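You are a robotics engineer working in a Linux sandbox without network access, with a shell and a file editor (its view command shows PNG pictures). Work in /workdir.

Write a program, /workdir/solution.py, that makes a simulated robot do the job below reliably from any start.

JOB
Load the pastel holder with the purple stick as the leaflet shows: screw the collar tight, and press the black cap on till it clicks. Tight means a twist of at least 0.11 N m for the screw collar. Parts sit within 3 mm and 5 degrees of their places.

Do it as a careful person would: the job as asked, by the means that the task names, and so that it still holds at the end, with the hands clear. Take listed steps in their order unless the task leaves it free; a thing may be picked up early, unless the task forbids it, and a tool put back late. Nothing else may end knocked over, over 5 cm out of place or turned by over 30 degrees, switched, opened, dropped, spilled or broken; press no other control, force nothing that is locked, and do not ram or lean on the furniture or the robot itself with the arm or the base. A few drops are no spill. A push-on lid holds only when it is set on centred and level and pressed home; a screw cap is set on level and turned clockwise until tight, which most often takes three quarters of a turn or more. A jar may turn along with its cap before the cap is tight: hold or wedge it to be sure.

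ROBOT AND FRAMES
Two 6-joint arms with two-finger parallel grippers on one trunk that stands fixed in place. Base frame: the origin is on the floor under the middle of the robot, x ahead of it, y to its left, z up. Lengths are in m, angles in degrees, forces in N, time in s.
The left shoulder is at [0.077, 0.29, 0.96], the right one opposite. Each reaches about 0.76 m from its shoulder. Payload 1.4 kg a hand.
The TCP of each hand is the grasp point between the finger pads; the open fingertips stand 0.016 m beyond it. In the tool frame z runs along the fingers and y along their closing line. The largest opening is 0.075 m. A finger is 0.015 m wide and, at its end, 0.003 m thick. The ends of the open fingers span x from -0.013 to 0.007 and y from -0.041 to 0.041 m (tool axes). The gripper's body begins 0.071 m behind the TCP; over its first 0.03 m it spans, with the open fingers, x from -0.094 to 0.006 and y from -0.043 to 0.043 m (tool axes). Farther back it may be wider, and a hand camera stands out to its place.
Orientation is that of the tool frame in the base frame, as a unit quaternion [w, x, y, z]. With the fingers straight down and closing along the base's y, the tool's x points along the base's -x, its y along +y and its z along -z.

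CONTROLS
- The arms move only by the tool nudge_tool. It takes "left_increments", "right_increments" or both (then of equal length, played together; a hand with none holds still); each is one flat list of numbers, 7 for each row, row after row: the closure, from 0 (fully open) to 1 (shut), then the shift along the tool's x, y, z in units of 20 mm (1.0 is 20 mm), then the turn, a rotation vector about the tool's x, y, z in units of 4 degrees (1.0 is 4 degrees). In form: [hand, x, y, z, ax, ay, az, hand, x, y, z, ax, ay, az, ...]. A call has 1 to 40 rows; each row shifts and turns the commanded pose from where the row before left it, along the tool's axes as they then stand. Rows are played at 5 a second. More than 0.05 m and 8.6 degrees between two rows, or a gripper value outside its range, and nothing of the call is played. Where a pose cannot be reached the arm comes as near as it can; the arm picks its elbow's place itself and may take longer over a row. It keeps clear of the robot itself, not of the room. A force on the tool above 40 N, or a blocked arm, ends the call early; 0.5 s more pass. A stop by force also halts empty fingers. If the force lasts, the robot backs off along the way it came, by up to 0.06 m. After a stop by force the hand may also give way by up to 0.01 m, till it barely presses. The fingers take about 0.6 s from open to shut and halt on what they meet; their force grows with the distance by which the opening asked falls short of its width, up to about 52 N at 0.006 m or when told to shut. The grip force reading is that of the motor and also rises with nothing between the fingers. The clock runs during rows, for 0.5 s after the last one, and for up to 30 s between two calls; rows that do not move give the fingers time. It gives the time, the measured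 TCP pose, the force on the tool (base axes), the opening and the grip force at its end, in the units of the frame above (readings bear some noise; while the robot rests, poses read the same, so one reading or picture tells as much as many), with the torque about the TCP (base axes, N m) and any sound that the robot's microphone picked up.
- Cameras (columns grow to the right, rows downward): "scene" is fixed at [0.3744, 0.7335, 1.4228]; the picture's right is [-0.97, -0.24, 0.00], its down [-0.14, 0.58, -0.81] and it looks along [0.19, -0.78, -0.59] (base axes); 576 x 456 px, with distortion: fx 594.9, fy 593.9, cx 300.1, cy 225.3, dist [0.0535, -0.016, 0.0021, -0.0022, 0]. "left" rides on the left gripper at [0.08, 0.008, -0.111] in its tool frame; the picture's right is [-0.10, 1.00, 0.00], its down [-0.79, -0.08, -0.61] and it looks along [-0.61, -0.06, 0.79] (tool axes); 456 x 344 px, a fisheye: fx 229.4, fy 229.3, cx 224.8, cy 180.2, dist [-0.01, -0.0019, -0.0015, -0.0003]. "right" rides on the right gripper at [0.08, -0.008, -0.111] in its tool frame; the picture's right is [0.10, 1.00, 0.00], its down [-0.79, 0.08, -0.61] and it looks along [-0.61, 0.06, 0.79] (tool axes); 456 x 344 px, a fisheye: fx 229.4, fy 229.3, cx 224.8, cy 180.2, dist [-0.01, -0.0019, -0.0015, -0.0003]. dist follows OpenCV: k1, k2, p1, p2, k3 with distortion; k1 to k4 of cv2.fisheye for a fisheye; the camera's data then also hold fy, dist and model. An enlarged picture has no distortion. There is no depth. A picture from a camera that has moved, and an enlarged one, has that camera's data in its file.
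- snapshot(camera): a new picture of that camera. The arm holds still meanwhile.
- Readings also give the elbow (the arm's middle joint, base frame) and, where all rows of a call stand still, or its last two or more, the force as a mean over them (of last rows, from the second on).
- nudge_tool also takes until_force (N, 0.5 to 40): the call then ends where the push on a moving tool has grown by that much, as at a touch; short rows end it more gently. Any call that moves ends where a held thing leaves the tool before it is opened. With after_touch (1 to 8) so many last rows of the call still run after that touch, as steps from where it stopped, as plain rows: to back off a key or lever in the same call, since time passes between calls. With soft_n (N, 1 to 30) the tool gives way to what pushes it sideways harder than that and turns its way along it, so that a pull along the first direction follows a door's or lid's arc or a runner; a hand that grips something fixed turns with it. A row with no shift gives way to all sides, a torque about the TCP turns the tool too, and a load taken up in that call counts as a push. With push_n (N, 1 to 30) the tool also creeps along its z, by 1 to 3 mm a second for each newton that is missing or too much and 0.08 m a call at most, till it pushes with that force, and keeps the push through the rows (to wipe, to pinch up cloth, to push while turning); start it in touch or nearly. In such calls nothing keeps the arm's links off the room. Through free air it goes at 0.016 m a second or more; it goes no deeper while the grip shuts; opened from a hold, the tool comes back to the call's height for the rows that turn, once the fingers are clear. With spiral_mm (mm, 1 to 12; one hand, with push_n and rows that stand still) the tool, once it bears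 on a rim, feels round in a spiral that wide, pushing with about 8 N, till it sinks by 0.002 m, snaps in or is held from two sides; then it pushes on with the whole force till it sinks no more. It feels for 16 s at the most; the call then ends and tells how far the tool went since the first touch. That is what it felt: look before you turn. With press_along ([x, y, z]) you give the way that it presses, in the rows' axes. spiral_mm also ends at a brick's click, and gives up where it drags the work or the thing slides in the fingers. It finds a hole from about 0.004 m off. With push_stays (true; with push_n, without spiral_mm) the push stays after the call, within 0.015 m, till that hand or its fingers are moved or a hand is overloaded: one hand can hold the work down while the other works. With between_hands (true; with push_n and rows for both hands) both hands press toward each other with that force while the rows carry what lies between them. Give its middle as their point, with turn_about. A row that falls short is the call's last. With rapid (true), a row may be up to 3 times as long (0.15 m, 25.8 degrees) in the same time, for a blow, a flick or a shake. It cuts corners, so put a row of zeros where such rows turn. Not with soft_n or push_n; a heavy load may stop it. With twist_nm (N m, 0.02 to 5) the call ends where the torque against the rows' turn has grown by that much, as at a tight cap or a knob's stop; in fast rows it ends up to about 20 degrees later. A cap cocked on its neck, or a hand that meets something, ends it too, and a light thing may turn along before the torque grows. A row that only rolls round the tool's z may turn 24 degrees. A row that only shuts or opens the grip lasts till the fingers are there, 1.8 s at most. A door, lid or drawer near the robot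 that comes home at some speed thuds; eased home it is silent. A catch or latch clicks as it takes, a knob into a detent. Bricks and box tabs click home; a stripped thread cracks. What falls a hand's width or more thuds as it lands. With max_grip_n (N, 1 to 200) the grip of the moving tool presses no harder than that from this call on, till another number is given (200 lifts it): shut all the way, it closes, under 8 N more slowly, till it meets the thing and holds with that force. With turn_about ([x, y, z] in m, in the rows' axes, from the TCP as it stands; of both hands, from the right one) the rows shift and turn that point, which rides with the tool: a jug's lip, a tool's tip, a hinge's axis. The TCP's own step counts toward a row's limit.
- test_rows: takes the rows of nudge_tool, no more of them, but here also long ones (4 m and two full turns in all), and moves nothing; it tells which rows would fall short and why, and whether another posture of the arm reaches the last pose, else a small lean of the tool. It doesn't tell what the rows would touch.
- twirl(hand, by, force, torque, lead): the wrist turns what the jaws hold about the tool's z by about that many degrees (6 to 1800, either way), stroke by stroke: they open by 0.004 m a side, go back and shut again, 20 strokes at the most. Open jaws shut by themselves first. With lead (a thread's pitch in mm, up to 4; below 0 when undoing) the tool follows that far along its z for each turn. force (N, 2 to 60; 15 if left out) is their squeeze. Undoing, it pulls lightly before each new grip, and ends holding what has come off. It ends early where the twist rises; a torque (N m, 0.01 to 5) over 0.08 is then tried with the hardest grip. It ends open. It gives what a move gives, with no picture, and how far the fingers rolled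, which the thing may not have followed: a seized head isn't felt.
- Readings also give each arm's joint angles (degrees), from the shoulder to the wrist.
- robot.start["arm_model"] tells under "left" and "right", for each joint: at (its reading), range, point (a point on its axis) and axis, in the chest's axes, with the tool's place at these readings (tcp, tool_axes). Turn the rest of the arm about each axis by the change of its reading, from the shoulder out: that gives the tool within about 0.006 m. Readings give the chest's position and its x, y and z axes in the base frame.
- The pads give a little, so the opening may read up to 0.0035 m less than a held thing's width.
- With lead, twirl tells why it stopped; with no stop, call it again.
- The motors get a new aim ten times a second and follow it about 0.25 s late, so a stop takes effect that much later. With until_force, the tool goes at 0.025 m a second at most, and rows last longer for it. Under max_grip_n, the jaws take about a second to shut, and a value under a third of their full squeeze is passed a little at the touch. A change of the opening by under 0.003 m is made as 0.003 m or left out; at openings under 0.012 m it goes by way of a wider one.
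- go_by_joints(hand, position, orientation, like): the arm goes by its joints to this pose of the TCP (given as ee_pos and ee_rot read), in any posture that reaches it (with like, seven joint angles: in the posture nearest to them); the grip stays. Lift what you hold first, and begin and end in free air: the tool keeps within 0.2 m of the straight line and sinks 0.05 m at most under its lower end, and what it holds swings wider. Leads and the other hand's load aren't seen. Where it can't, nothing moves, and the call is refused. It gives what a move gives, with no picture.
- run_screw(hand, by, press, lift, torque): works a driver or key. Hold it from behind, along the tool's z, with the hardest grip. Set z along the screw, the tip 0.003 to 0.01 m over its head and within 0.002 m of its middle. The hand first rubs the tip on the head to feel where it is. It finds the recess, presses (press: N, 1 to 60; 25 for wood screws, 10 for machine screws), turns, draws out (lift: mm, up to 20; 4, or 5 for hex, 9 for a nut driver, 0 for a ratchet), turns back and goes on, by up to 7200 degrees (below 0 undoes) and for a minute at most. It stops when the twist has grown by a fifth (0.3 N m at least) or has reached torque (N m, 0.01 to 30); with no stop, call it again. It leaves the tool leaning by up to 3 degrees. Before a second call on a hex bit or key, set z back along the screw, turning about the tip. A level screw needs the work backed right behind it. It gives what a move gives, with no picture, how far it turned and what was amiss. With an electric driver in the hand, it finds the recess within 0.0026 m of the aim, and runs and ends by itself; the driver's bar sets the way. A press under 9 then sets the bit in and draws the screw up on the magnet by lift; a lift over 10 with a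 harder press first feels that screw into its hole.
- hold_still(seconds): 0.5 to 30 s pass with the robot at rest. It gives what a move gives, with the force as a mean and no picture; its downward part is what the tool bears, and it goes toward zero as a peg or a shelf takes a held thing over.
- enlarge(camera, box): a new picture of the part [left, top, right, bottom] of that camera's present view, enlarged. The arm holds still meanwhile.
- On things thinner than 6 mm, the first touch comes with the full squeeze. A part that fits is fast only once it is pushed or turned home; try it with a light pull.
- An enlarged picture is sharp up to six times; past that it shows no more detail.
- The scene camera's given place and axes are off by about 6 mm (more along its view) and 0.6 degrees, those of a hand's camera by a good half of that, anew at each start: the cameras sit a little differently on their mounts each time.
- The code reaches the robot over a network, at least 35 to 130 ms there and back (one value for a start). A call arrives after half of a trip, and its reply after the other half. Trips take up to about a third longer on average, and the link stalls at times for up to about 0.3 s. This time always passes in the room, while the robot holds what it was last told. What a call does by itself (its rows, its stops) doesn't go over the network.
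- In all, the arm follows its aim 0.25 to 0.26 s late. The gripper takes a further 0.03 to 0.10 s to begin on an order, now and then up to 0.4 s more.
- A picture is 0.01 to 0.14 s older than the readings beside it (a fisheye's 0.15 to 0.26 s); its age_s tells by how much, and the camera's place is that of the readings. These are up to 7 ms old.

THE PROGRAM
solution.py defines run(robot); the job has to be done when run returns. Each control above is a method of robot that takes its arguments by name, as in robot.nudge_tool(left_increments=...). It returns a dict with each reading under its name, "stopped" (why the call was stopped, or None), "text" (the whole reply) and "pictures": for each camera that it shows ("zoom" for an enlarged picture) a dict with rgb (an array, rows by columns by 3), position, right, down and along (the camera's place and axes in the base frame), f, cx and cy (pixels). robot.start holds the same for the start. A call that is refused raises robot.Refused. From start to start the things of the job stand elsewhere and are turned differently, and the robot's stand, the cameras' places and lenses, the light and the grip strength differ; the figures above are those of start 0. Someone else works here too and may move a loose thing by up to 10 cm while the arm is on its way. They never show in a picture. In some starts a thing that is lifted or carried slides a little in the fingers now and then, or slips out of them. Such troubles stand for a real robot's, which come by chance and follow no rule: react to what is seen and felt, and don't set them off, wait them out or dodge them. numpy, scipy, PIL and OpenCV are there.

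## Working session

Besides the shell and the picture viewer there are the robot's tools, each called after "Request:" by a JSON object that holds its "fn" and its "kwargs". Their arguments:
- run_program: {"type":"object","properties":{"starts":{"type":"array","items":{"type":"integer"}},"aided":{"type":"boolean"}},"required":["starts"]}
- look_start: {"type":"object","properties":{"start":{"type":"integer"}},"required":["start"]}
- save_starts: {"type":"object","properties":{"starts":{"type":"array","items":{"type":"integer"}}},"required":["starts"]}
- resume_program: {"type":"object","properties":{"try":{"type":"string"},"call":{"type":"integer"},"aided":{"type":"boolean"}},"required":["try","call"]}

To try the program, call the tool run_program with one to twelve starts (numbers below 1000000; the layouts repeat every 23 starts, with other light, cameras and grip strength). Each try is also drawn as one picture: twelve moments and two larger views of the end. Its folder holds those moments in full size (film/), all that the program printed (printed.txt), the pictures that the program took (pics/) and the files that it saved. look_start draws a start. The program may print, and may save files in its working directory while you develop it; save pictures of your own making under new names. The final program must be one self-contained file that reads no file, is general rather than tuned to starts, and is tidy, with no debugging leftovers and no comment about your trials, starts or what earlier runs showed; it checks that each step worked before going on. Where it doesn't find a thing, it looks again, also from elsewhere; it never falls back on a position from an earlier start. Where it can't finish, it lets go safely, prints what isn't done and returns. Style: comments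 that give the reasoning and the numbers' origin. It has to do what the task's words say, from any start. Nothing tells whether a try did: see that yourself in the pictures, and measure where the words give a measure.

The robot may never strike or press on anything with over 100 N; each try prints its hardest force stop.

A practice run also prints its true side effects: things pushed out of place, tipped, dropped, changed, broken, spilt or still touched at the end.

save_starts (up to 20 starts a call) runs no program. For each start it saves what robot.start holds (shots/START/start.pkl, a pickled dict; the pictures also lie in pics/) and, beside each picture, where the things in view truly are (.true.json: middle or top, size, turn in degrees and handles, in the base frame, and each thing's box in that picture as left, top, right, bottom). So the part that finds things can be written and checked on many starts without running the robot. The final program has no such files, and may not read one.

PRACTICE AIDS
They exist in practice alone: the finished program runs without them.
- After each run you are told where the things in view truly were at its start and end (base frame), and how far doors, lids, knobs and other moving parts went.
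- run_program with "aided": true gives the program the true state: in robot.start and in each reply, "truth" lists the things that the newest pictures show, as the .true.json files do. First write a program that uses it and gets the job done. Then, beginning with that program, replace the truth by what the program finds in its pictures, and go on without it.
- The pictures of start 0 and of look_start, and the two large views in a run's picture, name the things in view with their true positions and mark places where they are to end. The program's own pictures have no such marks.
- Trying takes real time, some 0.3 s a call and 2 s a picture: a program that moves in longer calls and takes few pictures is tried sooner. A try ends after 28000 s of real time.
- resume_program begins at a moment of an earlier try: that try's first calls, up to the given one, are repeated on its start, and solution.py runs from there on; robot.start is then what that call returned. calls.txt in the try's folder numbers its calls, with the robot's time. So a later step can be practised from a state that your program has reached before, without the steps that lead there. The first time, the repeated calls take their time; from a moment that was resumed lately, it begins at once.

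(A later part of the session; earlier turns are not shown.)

Request:
{"fn": "run_program", "kwargs": {"starts": [48,51,53,55,57,58,61,63,64,65,66,68], "aided": true}}

```text
start 48: the program ran to its end; ended at 1200 s after 640 calls; force stops 0; side effects: none; picture: runs/036_start48/film.png
truly, at the start (base frame, m): collet middle [0.44, -0.296, 0.754], turned 147.0 degrees; purple pastel stick middle [0.449, 0.109, 0.775], turned 121.0 degrees; screw collar middle [0.415, -0.187, 0.763], turned -74.0 degrees; holder cap middle [0.508, -0.259, 0.762], turned 49.0 degrees; orange pastel stick middle [0.487, 0.025, 0.775], turned -90.0 degrees; holder barrel middle [0.517, -0.05, 0.8], turned -90.0 degrees; teal pastel stick middle [0.487, 0.125, 0.775], turned -90.0 degrees; loading board middle [0.487, -0.05, 0.76], turned -90.0 degrees
truly, at the end (base frame, m): screw collar middle [0.518, -0.049, 0.861], turned -55.0 degrees; holder cap middle [0.518, -0.049, 0.887], turned -133.0 degrees; yellow painting shirt middle [0.472, 0.585, 0.764], its own corners (two of the hem, then the upper outer ends) [[0.447, 0.612, 0.741], [0.434, 0.564, 0.742], [0.496, 0.494, 0.741], [0.377, 0.663, 0.743]], the middle of its top edge [0.474, 0.626, 0.741], 25% lying open; teal pastel stick middle [0.489, 0.126, 0.775], turned -90.0 degrees

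start 51: the program ran to its end; ended at 1106 s after 588 calls; force stops 0; side effects: none; picture: runs/036_start51/film.png
truly, at the start (base frame, m): collet middle [0.406, -0.128, 0.762], turned -86.0 degrees; purple pastel stick middle [0.537, 0.09, 0.775], turned -108.0 degrees; screw collar middle [0.538, -0.064, 0.763], turned 100.0 degrees; holder cap middle [0.439, -0.081, 0.762], turned 34.0 degrees; orange pastel stick middle [0.487, 0.075, 0.775], turned -90.0 degrees; holder barrel middle [0.517, 0.0, 0.8], turned -90.0 degrees; teal pastel stick middle [0.487, 0.175, 0.775], turned -90.0 degrees; loading board middle [0.487, 0.0, 0.76], turned -90.0 degrees
truly, at the end (base frame, m): screw collar middle [0.519, -0.001, 0.861], turned -8.0 degrees; holder cap middle [0.519, -0.001, 0.887], turned -174.0 degrees; teal pastel stick middle [0.489, 0.174, 0.775], turned -90.0 degrees

start 53: the program ran to its end; ended at 1818 s after 960 calls; force stops 0; side effects: none; picture: runs/036_start53/film.png
truly, at the start (base frame, m): collet middle [0.52, -0.161, 0.762], turned -56.0 degrees; purple pastel stick middle [0.447, 0.054, 0.775], turned 62.0 degrees; screw collar middle [0.505, -0.11, 0.763], turned -38.0 degrees; holder cap middle [0.399, -0.181, 0.754], turned 176.0 degrees; teal pastel stick middle [0.537, 0.075, 0.775], turned -90.0 degrees; orange pastel stick middle [0.537, -0.025, 0.775], turned -90.0 degrees; holder barrel middle [0.567, -0.1, 0.8], turned -90.0 degrees; loading board middle [0.537, -0.1, 0.76], turned -90.0 degrees
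truly, at the end (base frame, m): screw collar middle [0.569, -0.099, 0.861], turned -104.0 degrees; holder cap middle [0.569, -0.099, 0.888], turned -73.0 degrees; yellow painting shirt middle [0.521, 0.535, 0.764], its own corners (two of the hem, then the upper outer ends) [[0.497, 0.562, 0.741], [0.484, 0.514, 0.742], [0.546, 0.444, 0.741], [0.426, 0.613, 0.743]], the middle of its top edge [0.524, 0.576, 0.741], 25% lying open

start 55: the program ran to its end; ended at 834 s after 459 calls; force stops 0; side effects: none; picture: runs/036_start55/film.png
truly, at the start (base frame, m): collet middle [0.462, -0.195, 0.75], turned 1.0 degrees; purple pastel stick middle [0.421, 0.173, 0.775], turned 16.0 degrees; screw collar middle [0.394, -0.042, 0.763], turned 3.0 degrees; holder cap middle [0.573, -0.134, 0.762], turned -43.0 degrees; orange pastel stick middle [0.487, 0.125, 0.775], turned -90.0 degrees; holder barrel middle [0.517, 0.05, 0.8], turned -90.0 degrees; teal pastel stick middle [0.487, 0.225, 0.775], turned -90.0 degrees; loading board middle [0.487, 0.05, 0.76], turned -90.0 degrees
truly, at the end (base frame, m): screw collar middle [0.517, 0.05, 0.861], turned 130.0 degrees; holder cap middle [0.517, 0.05, 0.887], turned -106.0 degrees; teal pastel stick middle [0.488, 0.225, 0.775], turned -90.0 degrees
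the cap is no longer where it was

start 57: the program ran to its end; ended at 885 s after 475 calls; force stops 0; side effects: none; picture: runs/036_start57/film.png
truly, at the start (base frame, m): collet middle [0.381, -0.238, 0.762], turned -153.0 degrees; purple pastel stick middle [0.529, 0.009, 0.775], turned -112.0 degrees; screw collar middle [0.457, -0.308, 0.763], turned -38.0 degrees; holder cap middle [0.345, -0.192, 0.762], turned 120.0 degrees; teal pastel stick middle [0.437, 0.075, 0.775], turned -90.0 degrees; orange pastel stick middle [0.437, -0.025, 0.775], turned -90.0 degrees; loading board middle [0.437, -0.1, 0.76], turned -90.0 degrees
truly, at the end (base frame, m): screw collar middle [0.467, -0.1, 0.861], turned 101.0 degrees; holder cap middle [0.467, -0.1, 0.887], turned -134.0 degrees; holder barrel middle [0.467, -0.1, 0.8], turned 20.0 degrees; loading board middle [0.437, -0.1, 0.76], turned -90.0 degrees; teal pastel stick middle [0.437, 0.075, 0.775], turned -90.0 degrees
the collar is no longer where it was

start 58: the program ran to its end; ended at 1320 s after 679 calls; force stops 0; side effects: none; picture: runs/036_start58/film.png
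truly, at the start (base frame, m): collet middle [0.583, 0.004, 0.762], turned -36.0 degrees; purple pastel stick middle [0.444, 0.212, 0.775], turned 69.0 degrees; screw collar middle [0.388, -0.079, 0.763], turned 125.0 degrees; holder cap middle [0.434, 0.018, 0.762], turned -133.0 degrees; orange pastel stick middle [0.487, 0.125, 0.775], turned -90.0 degrees; teal pastel stick middle [0.487, 0.225, 0.775], turned -90.0 degrees; holder barrel middle [0.517, 0.05, 0.8], turned -90.0 degrees; loading board middle [0.487, 0.05, 0.76], turned -90.0 degrees
truly, at the end (base frame, m): screw collar middle [0.518, 0.05, 0.861], turned 52.0 degrees; holder cap middle [0.518, 0.05, 0.887], turned 105.0 degrees; teal pastel stick middle [0.488, 0.225, 0.775], turned -90.0 degrees; orange pastel stick middle [0.488, 0.125, 0.775], turned -90.0 degrees; red duster middle [0.469, -0.653, 0.754], its own corners [[0.552, -0.592, 0.741], [0.549, -0.706, 0.741], [0.478, -0.767, 0.741], [0.348, -0.623, 0.741]], 42% lying open
the left arm was stopped: stopped in row 6 (left hand): the held thing left the tool; the commanded pose is no

start 61: the program ran to its end; ended at 736 s after 417 calls; force stops 0; side effects: none; picture: runs/036_start61/film.png
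truly, at the start (base frame, m): collet middle [0.556, -0.129, 0.762], turned -23.0 degrees; purple pastel stick middle [0.416, 0.071, 0.775], turned 81.0 degrees; screw collar middle [0.47, -0.3, 0.755], turned 111.0 degrees; holder cap middle [0.397, -0.244, 0.762], turned -45.0 degrees; orange pastel stick middle [0.487, 0.025, 0.775], turned -90.0 degrees; teal pastel stick middle [0.487, 0.125, 0.775], turned -90.0 degrees; holder barrel middle [0.517, -0.05, 0.8], turned -90.0 degrees; loading board middle [0.487, -0.05, 0.76], turned -90.0 degrees
truly, at the end (base frame, m): screw collar middle [0.518, -0.05, 0.861], turned -91.0 degrees; holder cap middle [0.518, -0.05, 0.887], turned -161.0 degrees; yellow painting shirt middle [0.472, 0.585, 0.764], its own corners (two of the hem, then the upper outer ends) [[0.447, 0.612, 0.741], [0.434, 0.564, 0.742], [0.496, 0.494, 0.741], [0.377, 0.663, 0.743]], the middle of its top edge [0.474, 0.626, 0.741], 25% lying open; teal pastel stick middle [0.488, 0.125, 0.775], turned -90.0 degrees

start 63: the program ran to its end; ended at 864 s after 493 calls; force stops 0; side effects: none; picture: runs/036_start63/film.png
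truly, at the start (base frame, m): collet middle [0.576, -0.084, 0.762], turned -4.0 degrees; purple pastel stick middle [0.535, 0.207, 0.775], turned 35.0 degrees; screw collar middle [0.405, -0.228, 0.761], turned -43.0 degrees; holder cap middle [0.433, -0.149, 0.762], turned -136.0 degrees; orange pastel stick middle [0.487, 0.075, 0.775], turned -90.0 degrees; holder barrel middle [0.517, 0.0, 0.8], turned -90.0 degrees; teal pastel stick middle [0.487, 0.175, 0.775], turned -90.0 degrees; loading board middle [0.487, 0.0, 0.76], turned -90.0 degrees
truly, at the end (base frame, m): screw collar middle [0.517, 0.001, 0.861], turned 152.0 degrees; holder cap middle [0.517, 0.001, 0.887], turned 138.0 degrees; teal pastel stick middle [0.487, 0.175, 0.775], turned -90.0 degrees
the collet is no longer where it was

start 64: the program ran to its end; ended at 845 s after 485 calls; force stops 0; side effects: none; picture: runs/036_start64/film.png
truly, at the start (base frame, m): collet middle [0.466, -0.212, 0.762], turned 32.0 degrees; purple pastel stick middle [0.463, 0.063, 0.775], turned -141.0 degrees; screw collar middle [0.525, -0.223, 0.763], turned 85.0 degrees; holder cap middle [0.517, -0.087, 0.762], turned 100.0 degrees; orange pastel stick middle [0.537, 0.025, 0.775], turned -90.0 degrees; teal pastel stick middle [0.537, 0.125, 0.775], turned -90.0 degrees; holder barrel middle [0.567, -0.05, 0.8], turned -90.0 degrees; loading board middle [0.537, -0.05, 0.76], turned -90.0 degrees
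truly, at the end (base frame, m): screw collar middle [0.567, -0.049, 0.861], turned -92.0 degrees; holder cap middle [0.567, -0.049, 0.887], turned -137.0 degrees
the collet is no longer where it was

start 65: the program ran to its end; ended at 762 s after 435 calls; force stops 0; side effects: none; picture: runs/036_start65/film.png
truly, at the start (base frame, m): collet middle [0.486, -0.178, 0.762], turned 38.0 degrees; purple pastel stick middle [0.534, 0.15, 0.775], turned 59.0 degrees; screw collar middle [0.455, -0.096, 0.763], turned 101.0 degrees; holder cap middle [0.484, -0.289, 0.757], turned -128.0 degrees; orange pastel stick middle [0.487, 0.025, 0.775], turned -90.0 degrees; teal pastel stick middle [0.487, 0.125, 0.775], turned -90.0 degrees; holder barrel middle [0.517, -0.05, 0.8], turned -90.0 degrees; loading board middle [0.487, -0.05, 0.76], turned -90.0 degrees
truly, at the end (base frame, m): screw collar middle [0.517, -0.05, 0.861], turned -147.0 degrees; holder cap middle [0.517, -0.05, 0.887], turned 162.0 degrees; teal pastel stick middle [0.488, 0.125, 0.775], turned -90.0 degrees
the cap is no longer where it was

start 66: the program ran to its end; ended at 733 s after 420 calls; force stops 0; side effects: none; picture: runs/036_start66/film.png
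truly, at the start (base frame, m): collet middle [0.478, -0.012, 0.762], turned -74.0 degrees; purple pastel stick middle [0.571, 0.211, 0.775], turned -126.0 degrees; screw collar middle [0.556, -0.229, 0.761], turned 74.0 degrees; holder cap middle [0.489, -0.084, 0.762], turned -40.0 degrees; orange pastel stick middle [0.537, 0.075, 0.775], turned -90.0 degrees; teal pastel stick middle [0.537, 0.175, 0.775], turned -90.0 degrees; holder barrel middle [0.567, 0.0, 0.8], turned -90.0 degrees; loading board middle [0.537, 0.0, 0.76], turned -90.0 degrees; red duster middle [0.519, -0.703, 0.754], its own corners [[0.602, -0.642, 0.741], [0.599, -0.756, 0.741], [0.528, -0.817, 0.741], [0.398, -0.673, 0.741]], 42% lying open
truly, at the end (base frame, m): screw collar middle [0.567, 0.0, 0.861], turned 26.0 degrees; holder cap middle [0.567, 0.0, 0.887], turned -165.0 degrees
the left arm was stopped: stopped in row 5 (left hand): the arm was blocked (hand on something outside); the c

start 68: the program ran to its end; ended at 845 s after 449 calls; force stops 0; side effects: none; picture: runs/036_start68/film.png
truly, at the start (base frame, m): collet middle [0.469, 0.0, 0.762], turned -80.0 degrees; purple pastel stick middle [0.516, 0.191, 0.775], turned -108.0 degrees; screw collar middle [0.423, 0.03, 0.763], turned 70.0 degrees; holder cap middle [0.585, -0.072, 0.762], turned 150.0 degrees; orange pastel stick middle [0.487, 0.125, 0.775], turned -90.0 degrees; holder barrel middle [0.517, 0.05, 0.8], turned -90.0 degrees; teal pastel stick middle [0.487, 0.225, 0.775], turned -90.0 degrees; loading board middle [0.487, 0.05, 0.76], turned -90.0 degrees
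truly, at the end (base frame, m): screw collar middle [0.517, 0.051, 0.861], turned 172.0 degrees; holder cap middle [0.517, 0.051, 0.887], turned 80.0 degrees; teal pastel stick middle [0.487, 0.225, 0.775], turned -90.0 degrees; orange pastel stick middle [0.487, 0.125, 0.775], turned -90.0 degrees; red duster middle [0.469, -0.653, 0.754], its own corners [[0.552, -0.592, 0.741], [0.549, -0.706, 0.741], [0.478, -0.767, 0.741], [0.348, -0.623, 0.741]], 42% lying open
```

```bash
cd /workdir; ls; ls runs | tail -20; wc -l src/*
```

```text
dev
pics
runs
shots
solution.py
src
start0
033_start33
033_start36
033_start37
033_start39
033_start44
033_start45
034_start0
035_start0
036_start48
036_start51
036_start53
036_start55
036_start57
036_start58
036_start61
036_start63
036_start64
036_start65
036_start66
036_start68
   109 src/a_geom.py
   178 src/b_shapes.py
   386 src/c_vision.py
   196 src/c_vision2.py
   467 src/d_arm.py
   146 src/e_plan.py
   315 src/f_room.py
   406 src/g_job.py
  2203 total
```

```bash
cd /workdir; cat src/g_job.py
```

```text
# ---------------------------------------------------------------- the job

# Where each part's close fit begins: its height on the part, the part whose top it meets there,
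# and how nearly it is aimed at that: about half of what the gap and the chamfers allow.
FITS = {COLLET: (-0.014, BARREL, 0.7 * MM), STICK: (-0.0275, COLLET, 0.6 * MM),
        COLLAR: (0.0045, STICK, 0.45 * MM), CAP: (-0.018, COLLAR, 0.5 * MM)}
GRIP_FORCE = {COLLET: 20, STICK: 12, COLLAR: 25, CAP: 20}
PITCH_OF_THREAD = 1.5 * MM
TURNING_OPENING = 0.060
TIGHT = 0.20  # N m as read: the 0.11 that is asked, and 0.09 for the wrist's own friction
FINGERTIPS = np.array([0.007, 0.0, 0.016])  # the lowest point of the leaning hand, in the tool frame


class Job(Room):
    """The steps of the job."""

    def __init__(self, robot):
        super().__init__(robot)
        self.offered = set()  # the parts that were last taken to the holder
        self.tries = 0

    # ------------------------------------------------------------ planning

    def plan(self, part, may_insert=True):
        """(cost, arm, grasp on the part, grasp where it goes, None or the part where it is laid down).

        A part goes straight into the holder if one grasp serves at both ends. Else it is first laid
        down on a free spot, turned so that the next grasp will.
        """
        shape, arms = part.shape, list(self.arms.values())
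        obstacles, grasps = self.things(shape), GRASPS[shape]
        # To go in, a hold must keep the shut fingers off the holder till the part is 7 mm from its seat.
        seat = self.on_axis(shape, RESTS[shape] + 0.007)
        under = [self.on_axis(s, SEATS[s]) for s in (BARREL, *PARTS[:PARTS.index(shape)])]
        fitting = ((clearance(seat.T @ grasps[:, 0], hand_solids(2 * shape.radius), under) > 1.5 * MM)
                   & (np.abs(grasps[:, 0, 2, 1]) < 0.7))
        puts = np.array([1.5 * grasp_costs(arm, seat, self.around(shape), fitting, upward=True)
                         + sight_costs(arm, shape) for arm in arms])
        takes = np.array([grasp_costs(arm, part, obstacles, np.ones(len(grasps), bool)) for arm in arms])

        def best(takes, goals):
            total = takes.min(2) + goals.min(2) + HOLD_COSTS[shape]
            a, k = np.unravel_index(total.argmin(), total.shape)
            return total[a, k], arms[a], grasps[k, takes[a, k].argmin()], grasps[k, goals[a, k].argmin()]

        plans = [(*best(takes, puts + (0 if may_insert else np.inf)), None)]
        if plans[0][0] > 1.6:
            useful = np.isfinite(takes.min(2)) | np.isfinite(puts.min(2))
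            for rest in self.resting_places(shape, obstacles):
                lays = np.array([grasp_costs(arm, rest, obstacles, rows) for arm, rows in zip(arms, useful)])
                cost, *plan = best(takes, lays)
                rolls = 0.3 * (rest.axis[2] < 0.5)
                plans.append((cost + 1.0 + rolls + 2 * min(best(lays, puts)[0], 3), *plan, rest))
        return min(plans, key=lambda plan: plan[0])

    def resting_places(self, shape, obstacles):
        """The part upright and lying in each direction, on the free spot that is easiest for each arm."""
        spots = apply(self.rig.board, [(x, y, 0) for x in (-0.08, -0.06, -0.03, 0.0) for y in np.arange(-0.18, 0.19, 0.02)])
        room = np.min([o.gap(spots + 0.01 * UP) for o in obstacles[1:]], 0)
        for arm in self.arms.values():
            reach = np.linalg.norm((spots - arm.base)[:, :2], axis=1)
            spot = spots[np.argmin(np.abs(reach - 0.36) + 8 * np.maximum(0.06 - room, 0))]
            for axis in (UP, *(level(heading) for heading in np.radians(np.arange(0, 360, 45)))):
                yield resting(shape, spot, axis, BOARD_Z)

    # ------------------------------------------------------------ taking and laying down

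    def take(self, arm, part, grasp):
        shape = part.shape
        T = part.T @ grasp
        self.park(self.other(arm))
        arm.closure = 1 - (span(shape, grasp) + SPARE) / OPEN
        self.travel(arm, shifted(T, 0.045 * way_out(T)))
        self.orient(arm.hand)
        for distance in (0.03, 0.008):  # a second look, for it may be moved while the hand is on its way
            found = self.confirm(arm, part)
            if found is None or norm(found.at - part.at) > 0.012 or angle(found.axis, part.axis) > 12 * DEG:
                del self.loose[shape]
                raise Trouble(f'the {shape.name} is no longer where it was')
            T = shifted(turned(T, swing(part.axis, found.axis), part.at), found.at - part.at)
            part = self.loose[shape] = found
            arm.move(shifted(T, distance * way_out(T)), step=0.008)
        arm.aim(PAD * UP, apply(T, PAD * UP), 1.0 * MM)
        arm.sink(PAD * UP, apply(T, PAD * UP)[2])
        del self.loose[shape]
        arm.grip(0, GRIP_FORCE[shape], rows=6)
        held = part.moved(inverse(arm.tool()))
        # The pads have centred it and set it square to the closing line.
        square = np.array([1, 0, 1]) if abs(held.axis[1]) < 0.7 else np.array([0, 1, 0])
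        self.held[arm] = standing(shape, held.at * [1, 0, 1], held.axis * square)
        self.check_hold(arm)
        arm.back_off(0.04 * UP)

    def check_hold(self, arm):
        if not self.holds(arm):
            raise Trouble(f'the {self.held[arm].shape.name} is not in the fingers')

    def let_go(self, arm):
        self.held.pop(arm, None)
        width = arm.opening
        if arm.closure == 1 and width > 5 * MM:
            arm.grip(width + 0.008, rows=2)
            arm.grip(width + SPARE, rows=1)
        arm.back_off(0.05 * way_out(arm.tool()))

    def holding_pose(self, arm, near, point, goal, axis):
        """The tool pose, turned like near, that has the held part along the axis and a point of it at the goal."""
        T = turned(near, swing(self.held[arm].moved(near).axis, axis), near[:3, 3])
        return shifted(T, goal - apply(T, point))

    def lay(self, arm, rest, grasp):
        middle = self.held[arm].at
        T = self.holding_pose(arm, rest.T @ grasp, middle, rest.at, rest.axis)
        self.travel(arm, shifted(T, 0.04 * UP))
        self.orient(arm.hand)
        self.check_hold(arm)
        arm.move(shifted(T, 0.008 * UP))
        arm.sink(middle, rest.at[2] - 0.5 * MM)
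        self.let_go(arm)
        self.offered.discard(rest.shape)
        self.laid[rest.shape] = rest.at

    def lay_aside(self, arm):
        """Lays the held part, if there is one, down in whichever way is easiest."""
        if not self.holds(arm):
            return
        held = self.held[arm]
        shape, obstacles = held.shape, self.things()
        # The row of grasps that is most like the present hold has the same axis and middle in the tool frame.
        in_hand = np.linalg.inv(GRASPS[shape][:, 0])
        row = np.argmin(np.linalg.norm(in_hand[:, :3, 2] - held.axis, axis=1)
                        + 10 * np.linalg.norm(in_hand[:, :3, 3] - held.at, axis=1))
        costs = [(grasp_costs(arm, rest, obstacles, np.arange(len(in_hand)) == row)[row], rest)
                 for rest in self.resting_places(shape, obstacles)]
        spins, rest = min(costs, key=lambda option: option[0].min())
        self.lay(arm, rest, GRASPS[shape][row, spins.argmin()])

    def withdraw(self, arm):
        arm.relax()
        if self.holds(arm):
            arm.back_off(0.04 * UP)
        elif arm in self.held or arm.tool()[2, 3] < 0.93:
            self.let_go(arm)

    def recover(self):
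        """After a mishap: lays down what is still held, from afar if it fails from here, and takes both hands away."""
        for arm in sorted(self.arms.values(), key=self.holds):
            for step in (self.withdraw, self.lay_aside, self.park, self.lay_aside, self.park):
                try:
                    step(arm)
                except Trouble as trouble:
                    print(trouble)

    # ------------------------------------------------------------ putting in

    def insert(self, arm, grasp):
        """Sets the held part in or on the holder and lets go."""
        shape = self.held[arm].shape
        near = self.on_axis(shape, SEATS[shape]).T @ grasp
        height, mate, play = FITS[shape]
        stack = self.stack()
        top = max(stack.values(), key=lambda part: part.end(1)[2])

        def hover(gap):
            return self.holding_pose(arm, near, self.held[arm].end(-1), top.end(1) + gap * UP, UP)

        self.travel(arm, hover(0.028))
        self.orient(arm.hand)
        self.watch(arm, stack[mate].end(1))
        aims = misses = unseen = 0
        for _ in range(20):
            self.check_hold(arm)
            unseen = 0 if self.gauge(arm, stack) else unseen + 1
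            if unseen > 1:
                raise Trouble(f'the {shape.name} is not seen as it should be in the fingers')
            held, tool = self.held[arm], arm.tool()
            if held.moved(tool).axis[2] < 0:
                raise Trouble(f'the {shape.name} is upside down')
            tip, mouth = held.at + height * held.axis, stack[mate].end(1)
            above = apply(tool, held.end(-1))[2] - top.end(1)[2]
            if above > 0.02 or angle(held.moved(tool).axis, UP) > (3 if above > 0 else 6) * DEG:
                arm.move(shifted(tool, max(0.008 - above, 0) * UP), hover(0.012), step=0.004)
            elif shape in (COLLAR, CAP) and above > 0:  # these first pass over the stick, with 4 mm of room or more
                arm.aim(held.end(-1), top.end(1), 1.2 * MM)
                arm.sink(held.end(-1), top.end(1)[2] - 0.003)
                arm.move(self.holding_pose(arm, near, tip, mouth + 0.006 * UP, UP), step=0.003)
            elif aims < 2 and arm.miss(tip, mouth) > (1.2 + 0.4 * aims) * play:
                arm.aim(tip, mouth, play)
                aims += 1
            else:
                if misses > 1:  # the measurement itself may be off: feel round it
                    arm.aim(tip, mouth + 1.5 * play * level(2.2 * misses), 0.35 * MM)
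                if arm.sink(tip, mouth[2] - 0.005) < 2 * MM:
                    break
                arm.rise(0.006)
                aims, misses = 0, misses + 1
        else:
            raise Trouble(f'the {shape.name} does not go on')
        # On down, till it is nearly seated or the fingers nearly touch the holder.
        T = self.holding_pose(arm, near, held.at, flat(mouth) + (stack[BARREL].at[2] + RESTS[shape]) * UP, UP)
        for gap in np.arange(1 * MM, arm.tool()[2, 3] - T[2, 3] - 1 * MM, 1 * MM):
            if clearance(shifted(T, gap * UP)[None], hand_solids(arm.opening), stack.values())[0] > 1.5 * MM:
                arm.move(shifted(T, gap * UP), step=0.003)
                break
        self.let_go(arm)

    def sits(self, shape):
        """Looks whether the part sits in its place. One that sits wrongly is noted, to be taken off again."""
        for afresh in (False, True):
            part, height = self.seat_of(shape, afresh)
            if part is not None and height < RESTS[shape] + 2 * MM and part.axis[2] > 0:
                self.seated[shape] = RESTS[shape]
                return True
        if part is not None:
            self.loose[shape] = part
        return False

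    def shift(self, shape, may_insert):
        """Takes the part and puts it in the holder or on a better spot."""
        part = self.find(shape)
        cost, arm, grasp, goal_grasp, rest = self.plan(part, may_insert)
        if not np.isfinite(cost):
            del self.loose[shape]
            raise Trouble(f'no hand can take the {shape.name} where it is')
        self.take(arm, part, grasp)
        if rest is None:
            self.offered.add(shape)
            self.insert(arm, goal_grasp)
        else:
            self.lay(arm, rest, goal_grasp)
            self.find(shape)

    def fit(self, shape):
        """Takes the part from wherever it is into the holder."""
        while not (shape in self.offered and shape not in self.loose and self.sits(shape)):
            self.count_try()
            self.track_board()
            self.shift(shape, True)

    def make_room(self):
        """Moves those parts to a free spot that the holder would hem in once it has grown."""
        for index, shape in enumerate(PARTS):
            if shape in self.loose and index > 0:
                now = self.loose, self.seated
                self.loose = {s: part for s, part in self.loose.items() if s in PARTS[index:]}
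                self.seated = {s: SEATS[s] for s in (BARREL, *PARTS[:index])}
                later = self.plan(self.loose[shape])[0]
                self.loose, self.seated = now
                if not np.isfinite(later) and np.isfinite(self.plan(self.loose[shape], False)[0]):
                    self.shift(shape, False)

    # ------------------------------------------------------------ screwing and pressing

    def collar_pose(self, heading, lean):
        return self.stack()[COLLAR].T @ grasp_pose(HOLD_HEIGHTS[COLLAR][0], lean, heading)

    def sweep(self, leans, most):
        """The arm and lean that can turn the collar farthest, with the first and last heading."""
        headings = np.radians(np.arange(110, -111, -5))
        options = []
        for arm in self.arms.values():
            for lean in leans:
                poses = np.array([self.collar_pose(heading, lean) for heading in headings])
                costs = pose_costs(arm, poses, TURNING_OPENING, self.around(), way_out(poses))
                for first, last in zip(*np.triu_indices(len(headings), 3)):
                    span = headings[first] - headings[last]
                    if span <= most + DEG:
                        options.append((0.3 * costs[first:last + 1].max() - span, arm, lean, headings[first], headings[last]))
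        cost, *best = min(options, key=lambda option: option[0])
        if not np.isfinite(cost):
            raise Trouble('no hand can turn the collar')
        return best

    def screw(self):
        """Runs the collar down, stroke by stroke. The barrel is loose in its socket: a push on the
        collar keeps it from turning along.
        """
        arm, lean, first, last = self.sweep(np.radians([35, 45]), 115 * DEG)
        self.park(self.other(arm))
        arm.closure = 1 - TURNING_OPENING / OPEN
        for heading in (last, first):
            T = self.collar_pose(heading, lean)
            self.travel(arm, shifted(T, 0.05 * way_out(T)))
            self.orient(arm.hand)
        arc = np.linspace(first, last, 2 + int((first - last) / (5 * DEG)))
        left = self.seated[COLLAR] - SEATS[COLLAR]
        strokes = int(np.ceil(1.08 * left / PITCH_OF_THREAD * 2 * np.pi / (first - last)))
        push = (-9 * UP, PAD * UP)
        for stroke in range(strokes):
            arm.move(*[self.collar_pose(h, lean) for h in (arc[::-1] if stroke else arc[:1])], turn=7 * DEG)
            arm.grip(0, 200, rows=2)
            arm.press(push, 0.25, 1)
            arm.follow(arm.line(*[self.collar_pose(h, lean) for h in arc[1:]], turn=6 * DEG), push)
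            arm.press(push, 0.75, 0)
            arm.grip(TURNING_OPENING, rows=1)
            self.seated[COLLAR] -= left / strokes
        self.let_go(arm)

    def tighten(self):
        """Wedges the barrel in its socket with a push down and aside, and turns. Returns the least of two twists."""
        arm, lean, first, last = self.sweep(np.radians([30, 35, 40]), 40 * DEG)
        self.park(self.other(arm))
        arm.closure = 1 - TURNING_OPENING / OPEN
        T = self.collar_pose(first, lean)
        self.travel(arm, shifted(T, 0.04 * way_out(T)))
        twists = []
        for _ in range(2):
            arm.move(T, step=0.008)
            arm.grip(0, 200, rows=2)
            push = (7 * unit(flat(T[:3, 3] - arm.base)) - 20 * UP, PAD * UP)
            arm.press(push, 0.15, 0.6)
            for _ in range(2):
                arm.press(push, 1, 1)
            wedged = arm.tool()
            middle = apply(wedged, PAD * UP)
            axis = unit(middle - self.stack()[BARREL].end(-1))
            arm.follow(arm.line(*[turned(wedged, rot(axis * a), middle) for a in np.linspace(0, last - first, 12)[1:]]), push)
            twists.append(arm.reading('ft_torque')[2])
            arm.press(push, 0.75, 0)
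            arm.grip(TURNING_OPENING, rows=1)
        self.let_go(arm)
        return min(twists)

    def fasten(self):
        """Screws the collar till it is seen to be down and felt to be tight."""
        while True:
            self.count_try()
            self.track_board()
            if self.seated[COLLAR] > SEATS[COLLAR] + 0.1 * MM:
                self.screw()
            twist = self.tighten()
            height = self.seat_of(COLLAR, False)[1] or self.seat_of(COLLAR, True)[1]
            if height is None:
                raise Trouble('the collar is not seen on the barrel')
            if twist > TIGHT and height < SEATS[COLLAR] + 0.8 * MM:
                self.seated[COLLAR] = SEATS[COLLAR]
                return
            self.seated[COLLAR] = np.clip(height, SEATS[COLLAR] + 0.5 * MM, RESTS[COLLAR])

    def press_cap(self):
        """Presses on the cap's middle with the fingertips, harder and harder, till it clicks."""
        while not any('snap' in sound or 'click' in sound for sound in self.rig.sounds):
            self.count_try()
            cap = self.stack()[CAP]
            options = [(arm, shifted(pose(R, cap.end(1)), -R @ FINGERTIPS))
                       for lean in np.radians(np.arange(10, 50, 5)) for arm in self.arms.values()
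                       for R in [tool_axes(azimuth(cap.at - arm.base), lean)]]
            # The more upright the hand, the less its soft wrist gives way.
            arm, T = min(options, key=lambda o: pose_costs(o[0], o[1][None], 0.008, self.around(), UP)[0]
                         + 2 * angle(o[1][:3, 2], -UP))
            self.park(self.other(arm))
            arm.closure = 1 - 0.008 / OPEN
            self.travel(arm, shifted(T, 0.03 * UP))
            self.orient(arm.hand)
            arm.move(shifted(T, 0.008 * UP))
            arm.aim(FINGERTIPS, cap.end(1), 1.0 * MM)
            arm.sink(FINGERTIPS, cap.end(1)[2] - 1 * MM)
            heard = len(self.rig.sounds)
            for force in range(6, 29, 3):  # more than 10 N straight down would bend the wrist too far
                arm.press((-min(force, 10) * UP + max(force - 10, 0) * T[:3, 2], FINGERTIPS), 1, 1)
                if len(self.rig.sounds) > heard:
                    break
            arm.relax()
            arm.rise(0.04)

    # ------------------------------------------------------------ the whole

    def count_try(self):
        self.tries += 1
        if self.tries > 12:
            raise GiveUp('too much has gone wrong')

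    def persist(self, step, *arguments):
        """Does the step, beginning anew after each mishap."""
        self.tries = 0
        while True:
            try:
                return step(*arguments)
            except Trouble as trouble:
                print(trouble)
                self.recover()
                self.count_try()


def run(robot):
    job = Job(robot)
    steps = [('finding the parts', job.find, COLLET),
             ('making room', job.make_room),
             ('putting the collet in', job.fit, COLLET),
             ('putting the purple stick in', job.fit, STICK),
             ('setting the collar on', job.fit, COLLAR),
             ('screwing the collar tight', job.fasten),
             ('setting the cap on', job.fit, CAP),
             ('pressing the cap home', job.press_cap)]
    try:
        job.locate_board()
    except Trouble as trouble:
        print(f'Nothing is done: {trouble}.')
        return
    try:
        while steps:
            job.persist(*steps[0][1:])
            steps.pop(0)
    except GiveUp as reason:
        print(f'Not done, as {reason}:', ', '.join(name for name, *_ in steps))
    job.recover()
```

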